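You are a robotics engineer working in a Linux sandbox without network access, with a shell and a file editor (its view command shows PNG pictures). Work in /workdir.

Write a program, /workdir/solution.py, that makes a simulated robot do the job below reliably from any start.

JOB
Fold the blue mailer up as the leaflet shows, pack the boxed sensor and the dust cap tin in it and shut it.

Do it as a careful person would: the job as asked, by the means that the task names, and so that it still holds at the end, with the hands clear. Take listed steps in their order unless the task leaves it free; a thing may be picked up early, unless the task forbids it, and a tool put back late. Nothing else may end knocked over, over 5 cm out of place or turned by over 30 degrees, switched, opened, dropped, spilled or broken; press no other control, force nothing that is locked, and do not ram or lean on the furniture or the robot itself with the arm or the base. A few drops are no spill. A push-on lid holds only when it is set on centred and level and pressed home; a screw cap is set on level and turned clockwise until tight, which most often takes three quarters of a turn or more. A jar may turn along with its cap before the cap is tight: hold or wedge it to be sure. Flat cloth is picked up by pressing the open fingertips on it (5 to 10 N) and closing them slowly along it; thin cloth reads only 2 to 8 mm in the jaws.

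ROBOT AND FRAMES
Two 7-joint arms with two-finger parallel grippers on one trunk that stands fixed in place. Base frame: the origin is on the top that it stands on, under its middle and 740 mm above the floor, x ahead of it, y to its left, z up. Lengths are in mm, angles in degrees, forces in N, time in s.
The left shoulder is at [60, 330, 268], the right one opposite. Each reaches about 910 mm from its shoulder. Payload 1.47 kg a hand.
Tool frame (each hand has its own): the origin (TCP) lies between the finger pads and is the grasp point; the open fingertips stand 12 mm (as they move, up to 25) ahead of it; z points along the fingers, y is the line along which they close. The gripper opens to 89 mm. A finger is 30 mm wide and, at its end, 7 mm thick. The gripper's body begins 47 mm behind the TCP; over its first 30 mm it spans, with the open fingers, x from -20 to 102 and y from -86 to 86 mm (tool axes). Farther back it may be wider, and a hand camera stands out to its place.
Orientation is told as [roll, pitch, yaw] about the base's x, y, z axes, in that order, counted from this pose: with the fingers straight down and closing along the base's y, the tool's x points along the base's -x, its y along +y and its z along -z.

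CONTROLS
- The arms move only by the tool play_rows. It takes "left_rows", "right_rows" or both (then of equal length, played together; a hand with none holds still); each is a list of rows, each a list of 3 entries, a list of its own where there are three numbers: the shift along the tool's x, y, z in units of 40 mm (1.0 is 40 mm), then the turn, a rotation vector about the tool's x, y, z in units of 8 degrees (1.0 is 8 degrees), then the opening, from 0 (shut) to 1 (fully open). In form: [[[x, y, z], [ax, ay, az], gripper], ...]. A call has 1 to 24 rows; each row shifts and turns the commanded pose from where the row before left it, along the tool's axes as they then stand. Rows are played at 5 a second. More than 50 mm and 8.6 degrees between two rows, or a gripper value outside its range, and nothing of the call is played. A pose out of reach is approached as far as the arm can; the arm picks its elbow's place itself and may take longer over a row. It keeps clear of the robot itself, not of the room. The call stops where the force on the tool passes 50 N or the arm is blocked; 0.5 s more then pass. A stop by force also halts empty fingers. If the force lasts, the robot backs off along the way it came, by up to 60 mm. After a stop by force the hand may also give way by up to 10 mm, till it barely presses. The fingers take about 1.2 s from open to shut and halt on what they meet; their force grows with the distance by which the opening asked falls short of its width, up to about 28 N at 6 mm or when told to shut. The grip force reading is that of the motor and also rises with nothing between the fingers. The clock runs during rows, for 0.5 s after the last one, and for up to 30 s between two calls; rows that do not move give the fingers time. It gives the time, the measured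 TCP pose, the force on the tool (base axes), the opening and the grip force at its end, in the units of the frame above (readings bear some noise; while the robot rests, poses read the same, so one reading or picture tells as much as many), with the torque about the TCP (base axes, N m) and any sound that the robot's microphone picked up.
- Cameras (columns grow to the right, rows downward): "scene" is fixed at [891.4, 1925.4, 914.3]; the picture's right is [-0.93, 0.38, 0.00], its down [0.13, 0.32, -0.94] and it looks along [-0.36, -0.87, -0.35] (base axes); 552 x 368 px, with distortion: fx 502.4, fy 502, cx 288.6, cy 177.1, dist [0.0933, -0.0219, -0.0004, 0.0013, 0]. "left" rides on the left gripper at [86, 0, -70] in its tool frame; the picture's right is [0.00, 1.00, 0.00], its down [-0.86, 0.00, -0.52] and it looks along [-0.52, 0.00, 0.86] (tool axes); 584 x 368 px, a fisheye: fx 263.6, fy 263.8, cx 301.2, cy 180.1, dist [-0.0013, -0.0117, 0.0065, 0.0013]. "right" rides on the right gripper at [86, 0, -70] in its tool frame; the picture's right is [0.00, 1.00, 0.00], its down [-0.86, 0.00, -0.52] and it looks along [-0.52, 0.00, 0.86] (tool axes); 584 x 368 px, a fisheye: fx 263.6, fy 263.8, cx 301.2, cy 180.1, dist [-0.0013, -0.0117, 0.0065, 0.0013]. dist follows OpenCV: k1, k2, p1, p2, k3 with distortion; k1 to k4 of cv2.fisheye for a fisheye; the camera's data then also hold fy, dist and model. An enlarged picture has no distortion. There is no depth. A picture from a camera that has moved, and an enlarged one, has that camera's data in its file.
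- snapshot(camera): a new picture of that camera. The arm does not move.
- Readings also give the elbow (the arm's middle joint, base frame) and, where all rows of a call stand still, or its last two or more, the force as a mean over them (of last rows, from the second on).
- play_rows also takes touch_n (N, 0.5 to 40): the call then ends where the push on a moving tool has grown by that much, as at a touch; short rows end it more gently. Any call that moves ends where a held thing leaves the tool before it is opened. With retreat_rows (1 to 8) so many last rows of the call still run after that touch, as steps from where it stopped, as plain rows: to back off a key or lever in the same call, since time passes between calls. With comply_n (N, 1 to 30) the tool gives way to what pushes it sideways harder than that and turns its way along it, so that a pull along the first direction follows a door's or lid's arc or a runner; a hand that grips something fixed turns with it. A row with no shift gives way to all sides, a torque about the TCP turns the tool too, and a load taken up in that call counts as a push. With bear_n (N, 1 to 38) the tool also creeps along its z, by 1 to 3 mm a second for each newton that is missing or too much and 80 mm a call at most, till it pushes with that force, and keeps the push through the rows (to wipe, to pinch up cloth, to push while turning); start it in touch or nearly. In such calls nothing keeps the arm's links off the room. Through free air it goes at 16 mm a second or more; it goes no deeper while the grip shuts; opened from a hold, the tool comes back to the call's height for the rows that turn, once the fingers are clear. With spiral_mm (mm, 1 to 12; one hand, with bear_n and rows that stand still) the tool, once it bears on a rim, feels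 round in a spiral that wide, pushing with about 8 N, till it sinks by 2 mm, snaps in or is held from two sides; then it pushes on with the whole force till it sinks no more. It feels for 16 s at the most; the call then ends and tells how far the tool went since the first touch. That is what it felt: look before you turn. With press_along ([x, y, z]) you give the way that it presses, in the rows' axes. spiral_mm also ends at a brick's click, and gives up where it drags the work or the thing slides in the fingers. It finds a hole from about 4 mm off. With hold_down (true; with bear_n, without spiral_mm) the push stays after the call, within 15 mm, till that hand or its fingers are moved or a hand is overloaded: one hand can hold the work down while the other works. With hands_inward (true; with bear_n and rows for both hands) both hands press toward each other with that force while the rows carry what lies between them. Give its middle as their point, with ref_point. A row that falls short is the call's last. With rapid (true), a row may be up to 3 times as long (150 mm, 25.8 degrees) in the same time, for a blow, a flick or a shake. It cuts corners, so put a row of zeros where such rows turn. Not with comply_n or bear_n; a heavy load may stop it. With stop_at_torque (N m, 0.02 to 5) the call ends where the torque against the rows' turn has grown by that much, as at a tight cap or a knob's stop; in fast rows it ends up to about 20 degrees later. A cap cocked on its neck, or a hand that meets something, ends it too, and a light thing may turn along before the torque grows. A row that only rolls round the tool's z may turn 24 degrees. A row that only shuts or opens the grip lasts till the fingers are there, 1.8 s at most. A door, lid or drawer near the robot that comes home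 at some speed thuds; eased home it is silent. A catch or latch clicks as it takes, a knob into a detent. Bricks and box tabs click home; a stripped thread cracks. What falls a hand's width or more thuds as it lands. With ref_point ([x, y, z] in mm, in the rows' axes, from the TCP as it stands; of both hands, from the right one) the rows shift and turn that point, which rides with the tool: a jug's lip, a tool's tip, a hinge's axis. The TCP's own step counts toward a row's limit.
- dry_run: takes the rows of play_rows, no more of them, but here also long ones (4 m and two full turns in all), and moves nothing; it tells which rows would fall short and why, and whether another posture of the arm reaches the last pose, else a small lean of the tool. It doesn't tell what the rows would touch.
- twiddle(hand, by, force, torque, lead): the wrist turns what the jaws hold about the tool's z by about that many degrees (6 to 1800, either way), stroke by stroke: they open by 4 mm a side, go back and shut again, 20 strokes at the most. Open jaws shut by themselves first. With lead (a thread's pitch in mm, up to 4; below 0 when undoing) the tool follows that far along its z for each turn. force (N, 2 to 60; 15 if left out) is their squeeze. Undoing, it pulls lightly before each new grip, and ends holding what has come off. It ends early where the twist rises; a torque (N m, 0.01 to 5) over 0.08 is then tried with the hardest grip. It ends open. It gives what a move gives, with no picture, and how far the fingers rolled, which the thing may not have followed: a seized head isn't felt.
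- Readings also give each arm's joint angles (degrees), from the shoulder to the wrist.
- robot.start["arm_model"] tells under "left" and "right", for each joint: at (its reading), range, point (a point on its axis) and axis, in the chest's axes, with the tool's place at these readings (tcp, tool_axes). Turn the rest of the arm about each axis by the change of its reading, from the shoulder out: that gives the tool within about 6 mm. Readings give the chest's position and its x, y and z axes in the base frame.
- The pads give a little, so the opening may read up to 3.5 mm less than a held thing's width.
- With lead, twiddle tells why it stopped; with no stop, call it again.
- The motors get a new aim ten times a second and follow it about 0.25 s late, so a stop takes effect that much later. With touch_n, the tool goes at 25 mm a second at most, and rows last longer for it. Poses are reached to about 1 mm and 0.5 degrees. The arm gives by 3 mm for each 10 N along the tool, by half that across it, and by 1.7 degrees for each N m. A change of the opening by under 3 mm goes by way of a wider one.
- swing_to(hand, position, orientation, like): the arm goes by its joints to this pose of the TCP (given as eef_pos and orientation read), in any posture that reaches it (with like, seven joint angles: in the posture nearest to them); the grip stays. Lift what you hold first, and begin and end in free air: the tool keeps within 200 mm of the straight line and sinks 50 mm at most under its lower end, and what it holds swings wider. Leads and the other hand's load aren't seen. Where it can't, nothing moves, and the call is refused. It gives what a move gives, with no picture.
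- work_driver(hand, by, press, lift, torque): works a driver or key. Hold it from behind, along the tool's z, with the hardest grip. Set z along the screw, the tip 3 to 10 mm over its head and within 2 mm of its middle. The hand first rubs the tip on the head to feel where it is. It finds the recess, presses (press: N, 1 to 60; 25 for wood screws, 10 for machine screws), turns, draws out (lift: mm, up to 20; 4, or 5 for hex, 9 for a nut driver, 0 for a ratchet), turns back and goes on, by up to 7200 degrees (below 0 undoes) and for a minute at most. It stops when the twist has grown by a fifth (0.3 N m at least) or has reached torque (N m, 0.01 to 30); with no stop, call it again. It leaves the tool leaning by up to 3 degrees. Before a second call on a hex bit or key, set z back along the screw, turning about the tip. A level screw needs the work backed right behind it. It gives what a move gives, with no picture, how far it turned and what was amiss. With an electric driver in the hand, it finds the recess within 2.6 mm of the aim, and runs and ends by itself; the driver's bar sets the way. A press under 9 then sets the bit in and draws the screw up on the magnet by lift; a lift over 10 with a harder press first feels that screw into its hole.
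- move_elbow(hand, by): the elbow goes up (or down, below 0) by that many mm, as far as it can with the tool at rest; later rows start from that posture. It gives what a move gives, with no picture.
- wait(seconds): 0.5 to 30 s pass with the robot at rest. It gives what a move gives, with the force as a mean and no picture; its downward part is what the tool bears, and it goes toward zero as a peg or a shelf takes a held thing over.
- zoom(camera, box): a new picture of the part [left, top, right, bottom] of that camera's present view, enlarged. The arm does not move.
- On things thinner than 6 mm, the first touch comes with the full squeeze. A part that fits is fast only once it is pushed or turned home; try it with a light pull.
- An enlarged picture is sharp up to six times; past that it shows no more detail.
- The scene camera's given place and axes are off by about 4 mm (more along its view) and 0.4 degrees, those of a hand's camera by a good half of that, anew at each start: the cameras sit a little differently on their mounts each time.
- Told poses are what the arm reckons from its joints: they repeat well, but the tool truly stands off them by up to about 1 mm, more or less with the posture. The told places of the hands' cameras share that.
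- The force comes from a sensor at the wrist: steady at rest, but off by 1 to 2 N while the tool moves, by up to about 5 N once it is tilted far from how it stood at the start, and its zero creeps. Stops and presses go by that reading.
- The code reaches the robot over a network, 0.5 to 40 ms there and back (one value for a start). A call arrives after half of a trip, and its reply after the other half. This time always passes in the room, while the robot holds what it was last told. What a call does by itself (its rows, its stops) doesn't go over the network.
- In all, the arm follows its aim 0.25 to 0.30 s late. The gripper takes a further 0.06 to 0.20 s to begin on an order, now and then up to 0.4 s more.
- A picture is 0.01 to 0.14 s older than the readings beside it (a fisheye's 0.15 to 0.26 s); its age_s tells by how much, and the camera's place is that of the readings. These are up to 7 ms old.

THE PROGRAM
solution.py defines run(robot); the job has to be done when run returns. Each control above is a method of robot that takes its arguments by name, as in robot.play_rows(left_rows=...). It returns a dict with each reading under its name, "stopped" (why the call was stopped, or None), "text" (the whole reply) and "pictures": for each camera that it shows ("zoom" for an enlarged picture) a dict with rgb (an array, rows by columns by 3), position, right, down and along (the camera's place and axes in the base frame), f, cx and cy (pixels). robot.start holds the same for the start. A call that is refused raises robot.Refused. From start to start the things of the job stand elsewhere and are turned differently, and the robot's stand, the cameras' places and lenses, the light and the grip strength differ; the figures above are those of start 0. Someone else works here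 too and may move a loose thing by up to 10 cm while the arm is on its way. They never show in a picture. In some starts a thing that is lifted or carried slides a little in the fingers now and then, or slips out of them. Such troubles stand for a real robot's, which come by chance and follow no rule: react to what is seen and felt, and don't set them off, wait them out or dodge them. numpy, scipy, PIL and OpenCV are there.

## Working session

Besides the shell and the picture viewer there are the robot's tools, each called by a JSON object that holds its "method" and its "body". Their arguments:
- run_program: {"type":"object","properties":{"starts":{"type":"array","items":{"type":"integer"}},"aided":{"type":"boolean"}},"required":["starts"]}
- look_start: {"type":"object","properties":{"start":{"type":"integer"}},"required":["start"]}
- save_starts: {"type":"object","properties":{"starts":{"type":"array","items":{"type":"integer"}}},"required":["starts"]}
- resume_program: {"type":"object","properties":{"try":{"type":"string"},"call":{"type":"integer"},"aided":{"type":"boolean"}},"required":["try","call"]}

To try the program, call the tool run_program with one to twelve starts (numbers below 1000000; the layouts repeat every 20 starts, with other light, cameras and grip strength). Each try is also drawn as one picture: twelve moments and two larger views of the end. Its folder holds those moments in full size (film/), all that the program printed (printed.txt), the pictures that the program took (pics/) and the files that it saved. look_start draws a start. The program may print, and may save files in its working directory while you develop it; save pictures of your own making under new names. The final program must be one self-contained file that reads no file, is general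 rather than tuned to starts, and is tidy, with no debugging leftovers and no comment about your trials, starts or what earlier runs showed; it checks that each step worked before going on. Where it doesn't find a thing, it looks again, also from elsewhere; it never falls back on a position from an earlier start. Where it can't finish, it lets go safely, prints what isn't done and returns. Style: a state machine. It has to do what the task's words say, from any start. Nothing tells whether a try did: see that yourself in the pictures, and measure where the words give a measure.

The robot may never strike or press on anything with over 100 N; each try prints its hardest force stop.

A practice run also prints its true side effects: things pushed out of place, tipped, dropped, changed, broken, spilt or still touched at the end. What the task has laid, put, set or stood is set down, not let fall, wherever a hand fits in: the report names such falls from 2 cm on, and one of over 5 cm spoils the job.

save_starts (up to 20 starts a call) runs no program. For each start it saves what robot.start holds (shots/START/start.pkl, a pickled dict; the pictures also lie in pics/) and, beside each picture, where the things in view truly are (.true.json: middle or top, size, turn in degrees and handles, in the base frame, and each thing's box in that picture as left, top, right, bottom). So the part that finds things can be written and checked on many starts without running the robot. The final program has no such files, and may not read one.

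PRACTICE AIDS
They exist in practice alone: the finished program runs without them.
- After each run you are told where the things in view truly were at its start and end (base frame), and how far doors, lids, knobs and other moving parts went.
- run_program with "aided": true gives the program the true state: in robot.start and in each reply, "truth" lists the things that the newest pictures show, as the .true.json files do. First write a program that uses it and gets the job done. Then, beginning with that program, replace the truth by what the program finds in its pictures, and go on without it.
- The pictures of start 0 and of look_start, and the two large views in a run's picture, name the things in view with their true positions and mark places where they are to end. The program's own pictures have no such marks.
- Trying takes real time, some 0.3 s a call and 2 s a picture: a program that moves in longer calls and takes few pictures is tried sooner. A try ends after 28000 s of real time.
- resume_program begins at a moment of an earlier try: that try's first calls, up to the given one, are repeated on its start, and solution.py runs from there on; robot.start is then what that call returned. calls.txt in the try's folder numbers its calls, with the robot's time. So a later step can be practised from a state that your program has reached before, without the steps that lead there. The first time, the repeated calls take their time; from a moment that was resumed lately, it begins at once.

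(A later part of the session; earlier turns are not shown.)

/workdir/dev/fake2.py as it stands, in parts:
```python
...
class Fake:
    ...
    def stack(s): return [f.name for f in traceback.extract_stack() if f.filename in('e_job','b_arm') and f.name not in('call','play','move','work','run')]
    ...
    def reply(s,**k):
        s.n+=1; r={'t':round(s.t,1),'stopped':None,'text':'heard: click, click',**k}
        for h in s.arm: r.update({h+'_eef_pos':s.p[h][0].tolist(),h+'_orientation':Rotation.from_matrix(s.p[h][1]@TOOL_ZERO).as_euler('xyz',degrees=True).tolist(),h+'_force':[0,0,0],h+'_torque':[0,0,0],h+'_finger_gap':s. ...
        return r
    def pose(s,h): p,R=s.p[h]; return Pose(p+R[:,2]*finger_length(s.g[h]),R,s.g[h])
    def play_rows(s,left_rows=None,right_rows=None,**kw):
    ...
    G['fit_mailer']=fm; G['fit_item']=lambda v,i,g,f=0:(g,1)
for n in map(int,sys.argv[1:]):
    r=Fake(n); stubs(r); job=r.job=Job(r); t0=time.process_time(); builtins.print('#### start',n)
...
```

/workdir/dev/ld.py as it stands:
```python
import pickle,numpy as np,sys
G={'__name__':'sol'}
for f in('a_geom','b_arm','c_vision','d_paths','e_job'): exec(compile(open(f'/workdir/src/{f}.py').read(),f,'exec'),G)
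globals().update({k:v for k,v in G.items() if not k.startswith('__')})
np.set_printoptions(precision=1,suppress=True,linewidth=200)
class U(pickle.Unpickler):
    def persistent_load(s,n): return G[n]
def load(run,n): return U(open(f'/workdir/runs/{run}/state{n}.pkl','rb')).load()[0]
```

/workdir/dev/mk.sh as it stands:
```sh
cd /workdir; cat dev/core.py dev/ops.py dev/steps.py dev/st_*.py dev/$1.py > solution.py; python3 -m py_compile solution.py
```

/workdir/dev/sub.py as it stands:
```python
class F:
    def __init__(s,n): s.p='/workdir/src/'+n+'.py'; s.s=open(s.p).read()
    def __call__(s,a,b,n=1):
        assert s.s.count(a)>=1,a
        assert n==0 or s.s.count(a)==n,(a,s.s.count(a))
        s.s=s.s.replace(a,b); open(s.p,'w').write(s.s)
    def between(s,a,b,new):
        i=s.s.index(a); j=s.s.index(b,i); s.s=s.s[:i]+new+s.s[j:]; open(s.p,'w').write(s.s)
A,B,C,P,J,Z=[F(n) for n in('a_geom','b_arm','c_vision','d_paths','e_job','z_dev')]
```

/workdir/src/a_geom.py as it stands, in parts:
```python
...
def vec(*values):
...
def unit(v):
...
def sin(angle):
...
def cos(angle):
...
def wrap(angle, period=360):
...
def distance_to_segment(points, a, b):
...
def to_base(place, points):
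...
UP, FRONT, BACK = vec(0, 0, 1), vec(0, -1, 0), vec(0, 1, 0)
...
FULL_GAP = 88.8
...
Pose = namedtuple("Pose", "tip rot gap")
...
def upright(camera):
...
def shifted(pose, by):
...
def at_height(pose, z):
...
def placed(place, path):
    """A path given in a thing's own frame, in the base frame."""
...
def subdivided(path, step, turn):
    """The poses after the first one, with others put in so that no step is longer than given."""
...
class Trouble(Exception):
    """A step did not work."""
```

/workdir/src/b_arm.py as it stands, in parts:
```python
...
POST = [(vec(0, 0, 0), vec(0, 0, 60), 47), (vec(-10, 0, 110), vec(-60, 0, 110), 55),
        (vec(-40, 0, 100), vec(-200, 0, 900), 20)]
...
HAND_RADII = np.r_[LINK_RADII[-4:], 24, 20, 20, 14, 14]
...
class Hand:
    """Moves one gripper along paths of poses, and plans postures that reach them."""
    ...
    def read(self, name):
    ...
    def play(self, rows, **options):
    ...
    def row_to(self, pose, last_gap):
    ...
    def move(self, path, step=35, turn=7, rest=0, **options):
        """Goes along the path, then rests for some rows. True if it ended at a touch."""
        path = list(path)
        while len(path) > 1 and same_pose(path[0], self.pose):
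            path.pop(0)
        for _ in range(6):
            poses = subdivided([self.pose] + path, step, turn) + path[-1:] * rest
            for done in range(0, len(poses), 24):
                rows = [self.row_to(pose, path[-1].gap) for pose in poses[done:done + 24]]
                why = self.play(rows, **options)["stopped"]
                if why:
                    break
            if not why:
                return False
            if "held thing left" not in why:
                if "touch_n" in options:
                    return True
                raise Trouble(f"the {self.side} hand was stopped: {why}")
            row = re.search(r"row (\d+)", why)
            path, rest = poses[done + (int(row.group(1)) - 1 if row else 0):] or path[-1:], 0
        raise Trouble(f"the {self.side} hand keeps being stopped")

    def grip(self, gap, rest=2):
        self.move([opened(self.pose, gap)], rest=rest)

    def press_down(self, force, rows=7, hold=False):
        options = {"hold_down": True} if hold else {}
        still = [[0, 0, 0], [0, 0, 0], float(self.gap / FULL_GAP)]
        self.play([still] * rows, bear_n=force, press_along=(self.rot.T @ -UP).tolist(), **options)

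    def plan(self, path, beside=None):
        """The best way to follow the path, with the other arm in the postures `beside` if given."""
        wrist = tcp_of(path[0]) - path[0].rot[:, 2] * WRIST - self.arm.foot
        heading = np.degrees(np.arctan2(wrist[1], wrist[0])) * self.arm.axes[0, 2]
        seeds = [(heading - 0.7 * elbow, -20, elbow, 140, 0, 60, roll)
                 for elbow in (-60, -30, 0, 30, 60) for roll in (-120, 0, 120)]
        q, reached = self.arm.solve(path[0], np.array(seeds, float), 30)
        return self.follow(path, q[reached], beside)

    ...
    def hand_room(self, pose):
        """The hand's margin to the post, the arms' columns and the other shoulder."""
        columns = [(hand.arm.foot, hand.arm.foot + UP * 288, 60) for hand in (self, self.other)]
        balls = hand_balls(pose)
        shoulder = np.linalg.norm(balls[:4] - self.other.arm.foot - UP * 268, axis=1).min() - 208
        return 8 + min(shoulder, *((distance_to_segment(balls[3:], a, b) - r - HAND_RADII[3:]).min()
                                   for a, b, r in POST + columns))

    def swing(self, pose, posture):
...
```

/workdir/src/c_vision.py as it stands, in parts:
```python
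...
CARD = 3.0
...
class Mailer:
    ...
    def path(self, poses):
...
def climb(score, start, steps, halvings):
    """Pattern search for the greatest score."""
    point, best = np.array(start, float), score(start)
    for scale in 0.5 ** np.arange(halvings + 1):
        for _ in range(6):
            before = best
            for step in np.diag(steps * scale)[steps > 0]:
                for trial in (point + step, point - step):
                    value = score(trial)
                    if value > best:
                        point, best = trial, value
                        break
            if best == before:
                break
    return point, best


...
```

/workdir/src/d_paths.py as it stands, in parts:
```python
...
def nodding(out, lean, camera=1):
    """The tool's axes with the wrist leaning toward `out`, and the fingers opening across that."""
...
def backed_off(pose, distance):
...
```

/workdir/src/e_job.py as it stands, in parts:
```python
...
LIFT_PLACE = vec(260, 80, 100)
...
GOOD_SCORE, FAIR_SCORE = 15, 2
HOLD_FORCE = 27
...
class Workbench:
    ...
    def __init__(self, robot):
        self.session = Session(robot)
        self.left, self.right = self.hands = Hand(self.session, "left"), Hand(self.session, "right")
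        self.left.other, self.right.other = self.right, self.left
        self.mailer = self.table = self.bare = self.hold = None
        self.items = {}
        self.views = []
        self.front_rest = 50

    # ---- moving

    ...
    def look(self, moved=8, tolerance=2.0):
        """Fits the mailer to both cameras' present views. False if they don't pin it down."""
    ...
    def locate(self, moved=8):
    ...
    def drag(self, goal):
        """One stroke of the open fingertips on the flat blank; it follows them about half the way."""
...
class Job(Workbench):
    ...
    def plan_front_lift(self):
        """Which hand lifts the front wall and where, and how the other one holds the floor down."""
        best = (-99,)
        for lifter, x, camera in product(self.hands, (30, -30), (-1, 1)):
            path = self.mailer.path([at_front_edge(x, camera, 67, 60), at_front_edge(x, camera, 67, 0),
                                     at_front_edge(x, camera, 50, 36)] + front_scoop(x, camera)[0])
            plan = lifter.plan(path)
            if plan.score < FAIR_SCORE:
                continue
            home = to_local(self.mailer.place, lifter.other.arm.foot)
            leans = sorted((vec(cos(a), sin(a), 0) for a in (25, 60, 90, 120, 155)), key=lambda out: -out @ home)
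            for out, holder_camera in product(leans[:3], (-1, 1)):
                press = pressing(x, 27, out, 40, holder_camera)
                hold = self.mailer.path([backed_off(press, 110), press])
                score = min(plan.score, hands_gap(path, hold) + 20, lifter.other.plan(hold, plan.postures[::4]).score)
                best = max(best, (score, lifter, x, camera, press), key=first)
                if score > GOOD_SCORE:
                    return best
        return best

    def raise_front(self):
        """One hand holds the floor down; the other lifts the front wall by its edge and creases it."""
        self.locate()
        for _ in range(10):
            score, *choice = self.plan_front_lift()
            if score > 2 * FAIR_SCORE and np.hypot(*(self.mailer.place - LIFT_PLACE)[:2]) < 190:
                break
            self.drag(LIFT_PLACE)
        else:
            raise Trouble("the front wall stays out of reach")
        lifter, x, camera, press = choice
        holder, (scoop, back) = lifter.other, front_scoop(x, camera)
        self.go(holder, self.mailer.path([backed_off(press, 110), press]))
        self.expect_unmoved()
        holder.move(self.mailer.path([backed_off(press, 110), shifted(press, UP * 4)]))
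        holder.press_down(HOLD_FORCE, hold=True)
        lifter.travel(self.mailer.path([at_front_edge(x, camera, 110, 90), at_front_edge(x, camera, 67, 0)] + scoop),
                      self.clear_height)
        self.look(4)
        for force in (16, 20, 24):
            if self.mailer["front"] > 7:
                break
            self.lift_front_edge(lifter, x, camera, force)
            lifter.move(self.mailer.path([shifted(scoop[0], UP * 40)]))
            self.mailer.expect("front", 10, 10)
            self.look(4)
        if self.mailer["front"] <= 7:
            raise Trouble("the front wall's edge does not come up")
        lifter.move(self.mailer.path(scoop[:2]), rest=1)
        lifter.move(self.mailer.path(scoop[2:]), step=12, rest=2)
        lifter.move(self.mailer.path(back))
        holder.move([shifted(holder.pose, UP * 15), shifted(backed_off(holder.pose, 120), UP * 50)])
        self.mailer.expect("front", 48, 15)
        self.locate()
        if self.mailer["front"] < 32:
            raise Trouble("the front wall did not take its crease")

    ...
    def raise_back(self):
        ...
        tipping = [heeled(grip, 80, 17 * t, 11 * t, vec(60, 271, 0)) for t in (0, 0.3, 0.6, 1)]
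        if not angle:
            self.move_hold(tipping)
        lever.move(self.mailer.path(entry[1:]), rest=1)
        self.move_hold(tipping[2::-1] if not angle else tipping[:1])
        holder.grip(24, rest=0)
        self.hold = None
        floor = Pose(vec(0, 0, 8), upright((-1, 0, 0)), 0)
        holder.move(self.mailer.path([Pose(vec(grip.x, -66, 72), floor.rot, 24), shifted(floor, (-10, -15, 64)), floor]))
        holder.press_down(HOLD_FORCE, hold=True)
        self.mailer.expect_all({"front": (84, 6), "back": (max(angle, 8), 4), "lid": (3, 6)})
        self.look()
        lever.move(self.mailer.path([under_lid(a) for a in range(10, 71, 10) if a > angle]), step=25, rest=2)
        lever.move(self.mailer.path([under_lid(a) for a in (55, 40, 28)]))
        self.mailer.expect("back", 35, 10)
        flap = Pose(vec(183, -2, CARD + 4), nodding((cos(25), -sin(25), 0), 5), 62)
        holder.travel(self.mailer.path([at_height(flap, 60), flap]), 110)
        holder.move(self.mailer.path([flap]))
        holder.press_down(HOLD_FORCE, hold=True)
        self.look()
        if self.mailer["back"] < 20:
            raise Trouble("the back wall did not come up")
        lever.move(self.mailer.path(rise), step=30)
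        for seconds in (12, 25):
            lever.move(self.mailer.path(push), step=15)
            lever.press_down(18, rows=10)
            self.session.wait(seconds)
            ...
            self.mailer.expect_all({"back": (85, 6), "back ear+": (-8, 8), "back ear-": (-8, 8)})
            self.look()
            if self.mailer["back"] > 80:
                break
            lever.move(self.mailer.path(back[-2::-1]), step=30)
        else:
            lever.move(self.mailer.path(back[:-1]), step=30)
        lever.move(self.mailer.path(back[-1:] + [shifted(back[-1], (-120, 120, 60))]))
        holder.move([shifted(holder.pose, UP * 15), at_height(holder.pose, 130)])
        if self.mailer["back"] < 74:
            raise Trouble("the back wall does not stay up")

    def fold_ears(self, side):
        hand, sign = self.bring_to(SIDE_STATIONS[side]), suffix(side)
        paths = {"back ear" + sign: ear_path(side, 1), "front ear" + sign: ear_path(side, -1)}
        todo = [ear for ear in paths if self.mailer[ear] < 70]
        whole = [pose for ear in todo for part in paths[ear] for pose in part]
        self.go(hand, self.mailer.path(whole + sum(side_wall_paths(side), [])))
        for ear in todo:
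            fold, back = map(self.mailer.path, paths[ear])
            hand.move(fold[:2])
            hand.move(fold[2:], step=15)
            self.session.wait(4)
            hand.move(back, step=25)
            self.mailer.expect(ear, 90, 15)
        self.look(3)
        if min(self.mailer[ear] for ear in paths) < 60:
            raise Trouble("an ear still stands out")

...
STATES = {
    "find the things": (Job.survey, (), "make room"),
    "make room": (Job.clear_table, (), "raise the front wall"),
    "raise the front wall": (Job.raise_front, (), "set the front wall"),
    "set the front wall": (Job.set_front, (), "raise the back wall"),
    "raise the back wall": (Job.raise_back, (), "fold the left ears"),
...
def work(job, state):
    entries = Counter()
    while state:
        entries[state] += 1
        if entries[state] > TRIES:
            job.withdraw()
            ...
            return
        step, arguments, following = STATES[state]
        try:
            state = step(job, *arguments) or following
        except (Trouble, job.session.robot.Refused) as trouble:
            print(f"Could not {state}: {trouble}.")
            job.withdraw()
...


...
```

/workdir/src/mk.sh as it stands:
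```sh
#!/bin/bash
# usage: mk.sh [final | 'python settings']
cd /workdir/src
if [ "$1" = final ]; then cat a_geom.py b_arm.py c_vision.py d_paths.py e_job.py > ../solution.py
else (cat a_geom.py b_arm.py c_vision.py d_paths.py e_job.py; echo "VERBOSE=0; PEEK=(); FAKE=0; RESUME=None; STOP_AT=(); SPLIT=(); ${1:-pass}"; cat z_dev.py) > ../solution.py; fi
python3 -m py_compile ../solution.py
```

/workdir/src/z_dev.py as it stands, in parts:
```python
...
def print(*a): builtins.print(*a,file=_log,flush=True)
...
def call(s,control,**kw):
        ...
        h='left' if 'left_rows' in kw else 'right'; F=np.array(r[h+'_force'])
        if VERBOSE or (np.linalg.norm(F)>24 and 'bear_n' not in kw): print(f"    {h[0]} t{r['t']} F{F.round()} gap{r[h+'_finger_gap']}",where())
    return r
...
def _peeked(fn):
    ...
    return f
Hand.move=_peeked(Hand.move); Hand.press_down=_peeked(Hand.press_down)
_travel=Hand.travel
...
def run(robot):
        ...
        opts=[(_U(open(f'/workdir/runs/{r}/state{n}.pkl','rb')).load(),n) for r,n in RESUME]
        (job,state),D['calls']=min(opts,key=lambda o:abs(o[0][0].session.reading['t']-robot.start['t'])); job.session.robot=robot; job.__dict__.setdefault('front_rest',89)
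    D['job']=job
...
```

```bash
cd /workdir && cp -r src /tmp/src_043 && cat > /tmp/ed.py <<'EOF'
exec(open('/workdir/dev/sub.py').read())
B.between('''        for _ in range(6):
            poses = subdivided([self.pose] + path''','''    def grip(self''','''        poses = subdivided([self.pose] + path, step, turn) + path[-1:] * rest
        for _ in range(len(poses) // 24 + 7):
            poses[:1] = subdivided([self.pose, poses[0]], step + 1, turn + 0.1)
            why = self.play([self.row_to(pose, path[-1].gap) for pose in poses[:24]], **options)["stopped"]
            if why and "held thing left" not in why:
                if "touch_n" in options:
                    return True
                raise Trouble(f"the {self.side} hand was stopped: {why}")
            row = re.search(r"row (\\d+)", why or "row 25")
            del poses[:int(row.group(1)) - 1 if row else 0]
            if not poses:
                return False
        raise Trouble(f"the {self.side} hand keeps being stopped")

''')
B.between('''    def press_down(self''','''    def plan(self''','''    def press_down(self, force, rows=7):
        """Presses for as long as the rows last."""
        still = [[0, 0, 0], [0, 0, 0], float(self.gap / FULL_GAP)]
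        self.play([still] * rows, bear_n=force, press_along=(self.rot.T @ -UP).tolist())

    def bear(self, force):
        """Sinks from just above its work until it pushes with the force, and stays like that."""
        idle = self.read("force")[2]
        for _ in range(7):
            missing = force - (self.read("force")[2] - idle)
            if missing < 2:
                return
            self.move([shifted(self.pose, -UP * missing / 4)], step=3, rest=2)
        raise Trouble(f"the {self.side} hand finds nothing to bear on")

''')
B('''        shoulder = np.linalg.norm(balls[:4] - self.other.arm.foot - UP * 268, axis=1).min() - 208
        return 8 + min(shoulder, *((distance_to_segment(balls[3:], a, b) - r - HAND_RADII[3:]).min()
                                   for a, b, r in POST + columns))
''','''        shoulder = np.linalg.norm(balls[:4] - self.other.arm.foot - UP * 268, axis=1).min()
        trunk = min((distance_to_segment(balls[3:], a, b) - r - HAND_RADII[3:]).min() for a, b, r in POST + columns)
        return min((shoulder - 198) / 2, trunk + 8)
''')
J('''        best = (-99,)
        for lifter, x, camera in product(self.hands, (30, -30), (-1, 1)):
''','''        best, edge = (-99,), to_base(self.mailer.place, FRONT * 150)
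        hands = sorted(self.hands, key=lambda hand: np.linalg.norm(hand.arm.foot - edge))
        for lifter, x, camera in product(hands, (30, -30), (-1, 1)):
''')
J('''        for _ in range(10):
            score, *choice = self.plan_front_lift()
            if score > 2 * FAIR_SCORE and np.hypot(*(self.mailer.place - LIFT_PLACE)[:2]) < 190:
''','''        if self.mailer["front"] >= 32:
            return
        if self.retry:
            self.drag(LIFT_PLACE)
        for drags in range(10):
            score, *choice = self.plan_front_lift()
            if score > max(4, GOOD_SCORE - 3 * drags) and np.hypot(*(self.mailer.place - LIFT_PLACE)[:2]) < 190:
''')
J('''shifted(press, UP * 4)]))
        holder.press_down(HOLD_FORCE, hold=True)''','''shifted(press, UP * 4)]), rest=2)
        holder.bear(HOLD_FORCE)''')
J('''shifted(floor, (-10, -15, 64)), floor]))
        holder.press_down(HOLD_FORCE, hold=True)''','''shifted(floor, (-10, -15, 64)), floor]),
                    rest=2)
        holder.bear(HOLD_FORCE)''')
J('''        holder.move(self.mailer.path([flap]))
        holder.press_down(HOLD_FORCE, hold=True)''','''        holder.move(self.mailer.path([flap]), rest=2)
        holder.bear(HOLD_FORCE)''')
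J('''        holder.move([shifted(holder.pose, UP * 15), at_height(holder.pose, 130)])
''','''        holder.move([shifted(holder.pose, UP * 20), at_height(holder.pose, 130)])
        self.locate()
''')
J('''holder.move([shifted(holder.pose, UP * 15), shifted(backed_off(holder.pose, 120), UP * 50)])''','''holder.move([shifted(holder.pose, UP * 25), shifted(backed_off(holder.pose, 120), UP * 50)])''')
J('''        self.look(3)
        if min(self.mailer[ear]''','''        self.locate(3)
        if min(self.mailer[ear]''')
J('''        self.front_rest = 50
''','''        self.front_rest = 50
        self.retry = 0
''')
J('''        step, arguments, following = STATES[state]
''','''        step, arguments, following = STATES[state]
        job.retry = entries[state] - 1
''')
Z('''Hand.press_down=_peeked(Hand.press_down)''','''Hand.press_down=_peeked(Hand.press_down); Hand.bear=_peeked(Hand.bear)''')
Z('''job.__dict__.setdefault('front_rest',89)''','''job.__dict__.setdefault('front_rest',89); job.retry=0''')
Z('''(np.linalg.norm(F)>24 and 'bear_n' not in kw)''','''(np.linalg.norm(F)>32 and 'bear_n' not in kw)''')
EOF
python3 /tmp/ed.py && python3 - <<'EOF'
s=open('/workdir/dev/fake2.py').read()
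s=s.replace("h+'_force':[0,0,0]","h+'_force':s.force(h)")
s=s.replace("    def pose(s,h):","    def force(s,h): return [0,0,max(0,(3-s.pose(h).tip[2])*4) if 'bear' in s.stack() else 0]\n    def pose(s,h):")
open('/workdir/dev/fake2.py','w').write(s)
EOF
nproc; (for n in "0 1 2 3 4" "5 6 7 8 9" "11 12 13 14" "15 16 17 18"; do python3 dev/fake2.py $n > /tmp/fk_$(echo $n | cut -d' ' -f1).txt 2>&1 & done; wait); cat /tmp/fk_{0,5,11,15}.txt | cut -c1-200
```

```text
2
b_arm:277: UserWarning: Gimbal lock detected. Setting third angle to zero since it is not possible to uniquely determine all angles.
#### start 0
The mailer is folded, packed and shut.
t 592 calls 407 swings 12 warns 0 cpu 5
#### start 1
The mailer is folded, packed and shut.
t 630 calls 432 swings 15 warns 0 cpu 5
#### start 2
The mailer is folded, packed and shut.
t 618 calls 423 swings 15 warns 0 cpu 5
#### start 3
The mailer is folded, packed and shut.
t 604 calls 412 swings 16 warns 0 cpu 4
#### start 4
The mailer is folded, packed and shut.
t 613 calls 410 swings 14 warns 0 cpu 5
b_arm:277: UserWarning: Gimbal lock detected. Setting third angle to zero since it is not possible to uniquely determine all angles.
#### start 5
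The mailer is folded, packed and shut.
t 603 calls 409 swings 14 warns 0 cpu 5
#### start 6
The mailer is folded, packed and shut.
t 600 calls 409 swings 14 warns 0 cpu 4
#### start 7
  WARN call 95 t 122 right {'ik': -1} ['pinch', 'go', 'stand_back', 'travel']
The mailer is folded, packed and shut.
t 600 calls 408 swings 11 warns 1 cpu 5
#### start 8
The mailer is folded, packed and shut.
t 596 calls 407 swings 13 warns 0 cpu 4
#### start 9
The mailer is folded, packed and shut.
t 604 calls 410 swings 16 warns 0 cpu 5
b_arm:277: UserWarning: Gimbal lock detected. Setting third angle to zero since it is not possible to uniquely determine all angles.
#### start 11
The mailer is folded, packed and shut.
t 595 calls 407 swings 13 warns 0 cpu 5
#### start 12
The mailer is folded, packed and shut.
t 633 calls 435 swings 16 warns 0 cpu 6
#### start 13
The mailer is folded, packed and shut.
t 600 calls 408 swings 13 warns 0 cpu 5
#### start 14
Could not raise the front wall: the blank is out of reach.
Could not raise the front wall: the blank is out of reach.
Could not raise the front wall: the blank is out of reach.
Not done: raise the front wall, set the front wall, raise the back wall, fold the left ears, lock the left wall, fold the right ears, lock the right wall, pack the sensor, pack the tin, fold the right
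t 79 calls 65 swings 3 warns 0 cpu 4
b_arm:277: UserWarning: Gimbal lock detected. Setting third angle to zero since it is not possible to uniquely determine all angles.
#### start 15
The mailer is folded, packed and shut.
t 597 calls 408 swings 14 warns 0 cpu 5
#### start 16
The mailer is folded, packed and shut.
t 607 calls 411 swings 14 warns 0 cpu 5
#### start 17
The mailer is folded, packed and shut.
t 598 calls 407 swings 13 warns 0 cpu 4
#### start 18
The mailer is folded, packed and shut.
t 597 calls 408 swings 13 warns 0 cpu 5
```

```bash
cd /workdir && cat > /tmp/t1.py <<'EOF'
exec(open('/workdir/dev/ld.py').read())
job=load('043_start14',53)
for place in (vec(147,163,59),vec(223,203,41),vec(172,144,102),vec(205,85,107),vec(243,254,-29),vec(272,335,100)):
  job.mailer.shape[:3]=place
  r=job.plan_front_lift(); print(place,'lift',round(r[0]),r[1].side if len(r)>1 else None,r[2:4])
  goal=LIFT_PLACE; start=place
  shift = unit(goal[:2] - start[:2]) * min(130, 1.5 * np.linalg.norm(goal[:2] - start[:2]))
  end = start + np.r_[shift, np.clip(wrap(goal[2] - start[2]), -20, 20)]
  for spot in ((0, 0), (0,-70),(0, 120), (100, 0), (-100, 0),(140,0),(-140,0)):
    out=[]
    for hand in job.hands:
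      for lean in (0,15):
        sc=[]
        for az in range(0,360,90):
          press = Pose(vec(*spot, CARD), nodding((cos(az), sin(az), 0),lean), 60)
          path = placed(start, [at_height(press, 50), shifted(press, UP * 4)]) + placed(end, [press])
          sc.append(round(hand.plan(path).score))
        out.append(max(sc))
    print('   ',spot,out)
EOF
python3 /tmp/t1.py
```

```text
[147. 163.  59.] lift 9 left (-30, -1)
    (0, 0) [-13, 19, -5, 18]
    (0, -70) [17, 25, 25, 25]
    (0, 120) [-99, -99, -99, -99]
    (100, 0) [-99, 10, -99, 7]
    (-100, 0) [18, 25, 25, 25]
    (140, 0) [-99, 12, -99, 9]
    (-140, 0) [-4, 17, -4, 17]
[223. 203.  41.] lift -6 left (-30, -1)
    (0, 0) [2, 25, 4, 25]
    (0, -70) [25, 25, 25, 25]
    (0, 120) [-99, -99, -99, -99]
    (100, 0) [17, 25, 24, 25]
    (-100, 0) [4, 25, 7, 25]
    (140, 0) [24, 25, 25, 25]
    (-140, 0) [9, 25, 14, 25]
[172. 144. 102.] lift 18 left (30, -1)
    (0, 0) [5, 25, 9, 25]
    (0, -70) [16, 25, 25, 25]
    (0, 120) [5, 16, 6, 16]
    (100, 0) [-99, -12, -99, -99]
    (-100, 0) [25, 25, 25, 25]
    (140, 0) [-99, -99, -99, -99]
    (-140, 0) [25, 25, 25, 25]
[205.  85. 107.] lift 23 right (-30, -1)
    (0, 0) [25, 25, 25, 25]
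    (0, -70) [25, 25, 25, 25]
    (0, 120) [13, 25, 13, 25]
    (100, 0) [-3, 20, -5, 19]
    (-100, 0) [25, 25, 25, 25]
    (140, 0) [-99, 6, -99, 1]
    (-140, 0) [25, 25, 25, 25]
[243. 254. -29.] lift 21 right (30, -1)
    (0, 0) [1, 24, 0, 25]
    (0, -70) [0, 25, 2, 25]
    (0, 120) [11, 25, -99, 25]
    (100, 0) [25, 25, 25, 25]
    (-100, 0) [-99, -99, -99, -99]
    (140, 0) [25, 25, 25, 25]
    (-140, 0) [-99, -99, -99, -99]
[272. 335. 100.] lift 22 left (-30, -1)
    (0, 0) [6, 25, 7, 15]
    (0, -70) [25, 25, -99, 25]
    (0, 120) [-99, -99, -99, -99]
    (100, 0) [-1, 21, -99, -99]
    (-100, 0) [17, 25, 25, 25]
    (140, 0) [-8, 18, -99, -99]
    (-140, 0) [24, 25, 25, 25]
```

```bash
cd /workdir && cat > /tmp/t1.py <<'EOF'
exec(open('/workdir/dev/ld.py').read())
job=load('043_start14',53)
place=vec(147,163,59)
for k in range(4):
  job.mailer.shape[:3]=place
  r=job.plan_front_lift(); print(place,'lift',round(r[0]),r[1].side if len(r)>1 else None,r[2:4])
  goal=LIFT_PLACE; start=place
  shift = unit(goal[:2] - start[:2]) * min(130, 1.5 * np.linalg.norm(goal[:2] - start[:2]))
  end = start + np.r_[shift, np.clip(wrap(goal[2] - start[2]), -20, 20)]
  place=(start+end)/2
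EOF
python3 /tmp/t1.py; V=1 python3 dev/fake2.py 14 2>&1 | tail -22; grep -n "def drag" -A8 src/e_job.py
```

```text
[147. 163.  59.] lift 9 left (-30, -1)
[199.4 124.5  69. ] lift 17 left (30, -1)
[244.8  91.1  79. ] lift 25 left (30, -1)
[256.2  82.8  89. ] lift 19 left (30, -1)
#### start 14
  swing left [330.  260.  372.4] ['survey', 'overlooks']
  swing left [132.9 196.1 287.1] ['survey', 'go']
== find the things t 34 cpu 0.3 [147. 163.  59.]
  swing right [101.8   8.  151.3] ['clear_table', 'pick', 'go']
== make room t 75 cpu 1.2 [147. 163.  59.]
Could not raise the front wall: the blank is out of reach.
Could not raise the front wall: the blank is out of reach.
Could not raise the front wall: the blank is out of reach.
Not done: raise the front wall, set the front wall, raise the back wall, fold the left ears, lock the left wall, fold the right ears, lock the right wall, pack the sensor, pack the tin, fold the right wing, fold the tuck flap, fold the left wing, check the flaps, shut the lid.
t 79 calls 65 swings 3 warns 0 cpu 3
191:    def drag(self, goal):
192-        """One stroke of the open fingertips on the flat blank; it follows them about half the way."""
193-        start = self.mailer.place
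194-        shift = unit(goal[:2] - start[:2]) * min(130, 1.5 * np.linalg.norm(goal[:2] - start[:2]))
195-        end = start + np.r_[shift, np.clip(wrap(goal[2] - start[2]), -20, 20)]
196-        best = (FAIR_SCORE, None, None)
197-        for spot, hand, azimuth in product(((0, 0), (0, 120), (140, 0), (-140, 0)), self.hands, range(0, 360, 90)):
198-            press = Pose(vec(*spot, CARD), upright((cos(azimuth), sin(azimuth), 0)), 60)
199-            path = placed(start, [at_height(press, 50), shifted(press, UP * 4)]) + placed(end, [press])
```

```bash
cd /workdir && sed 's/^for n in map(int,sys.argv\[1:\]):/_p=Hand.plan\ndef pl(h,path,beside=None):\n    r=_p(h,path,beside)\n    if "drag" in [f.name for f in traceback.extract_stack()]: builtins.print(h.side,path[0].tip,path[-1].tip,r.score)\n    return r\nHand.plan=pl\n&/' dev/fake2.py > /tmp/fk3.py && python3 /tmp/fk3.py 14 2>&1 | head -20
```

```text
#### start 14
left [147. 163.  50.] [251.8  86.    3. ] -13.386393519984297
left [147. 163.  50.] [251.8  86.    3. ] -13.111746227629308
left [147. 163.  50.] [251.8  86.    3. ] -99
left [147. 163.  50.] [251.8  86.    3. ] -13.023299783567392
right [147. 163.  50.] [251.8  86.    3. ] -4.9593254155502695
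right [147. 163.  50.] [251.8  86.    3. ] -5.043903872247496
right [147. 163.  50.] [251.8  86.    3. ] -7.469401240131733
right [147. 163.  50.] [251.8  86.    3. ] -4.918573227016145
left [ 44.1 224.8  50. ] [134.  108.9   3. ] -99
left [ 44.1 224.8  50. ] [134.  108.9   3. ] -99
left [ 44.1 224.8  50. ] [134.  108.9   3. ] -99
left [ 44.1 224.8  50. ] [134.  108.9   3. ] -99
right [ 44.1 224.8  50. ] [134.  108.9   3. ] -99
right [ 44.1 224.8  50. ] [134.  108.9   3. ] -99
right [ 44.1 224.8  50. ] [134.  108.9   3. ] -99
right [ 44.1 224.8  50. ] [134.  108.9   3. ] -99
left [219.1 283.   50. ] [278.5 223.5   3. ] -99
left [219.1 283.   50. ] [278.5 223.5   3. ] -99
left [219.1 283.   50. ] [278.5 223.5   3. ] -99
```

```bash
cd /workdir && cat > /tmp/ed.py <<'EOF'
exec(open('/workdir/dev/sub.py').read())
J('''        for spot, hand, azimuth in product(((0, 0), (0, 120), (140, 0), (-140, 0)), self.hands, range(0, 360, 90)):
            press = Pose(vec(*spot, CARD), upright((cos(azimuth), sin(azimuth), 0)), 60)
''','''        spots = ((0, 0), (0, -70), (110, 0), (-110, 0), (0, 130))
        for spot, lean, hand, azimuth in product(spots, (0, 15), self.hands, range(0, 360, 90)):
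            press = Pose(vec(*spot, CARD + lean / 4), nodding((cos(azimuth), sin(azimuth), 0), lean), 60)
''')
J('''step=12, turn=3, bear_n=10)''','''step=12, turn=3, bear_n=10,
                  press_along=(hand.rot.T @ -UP).tolist())''')
EOF
python3 /tmp/ed.py; python3 dev/fake2.py 14 2 1 12 2>&1 | grep -v Gimbal; src/mk.sh pass
```

```text
#### start 14
The mailer is folded, packed and shut.
t 628 calls 425 swings 17 warns 0 cpu 6
#### start 2
The mailer is folded, packed and shut.
t 619 calls 423 swings 15 warns 0 cpu 5
#### start 1
The mailer is folded, packed and shut.
t 630 calls 432 swings 15 warns 0 cpu 5
#### start 12
The mailer is folded, packed and shut.
t 626 calls 432 swings 13 warns 0 cpu 5
```

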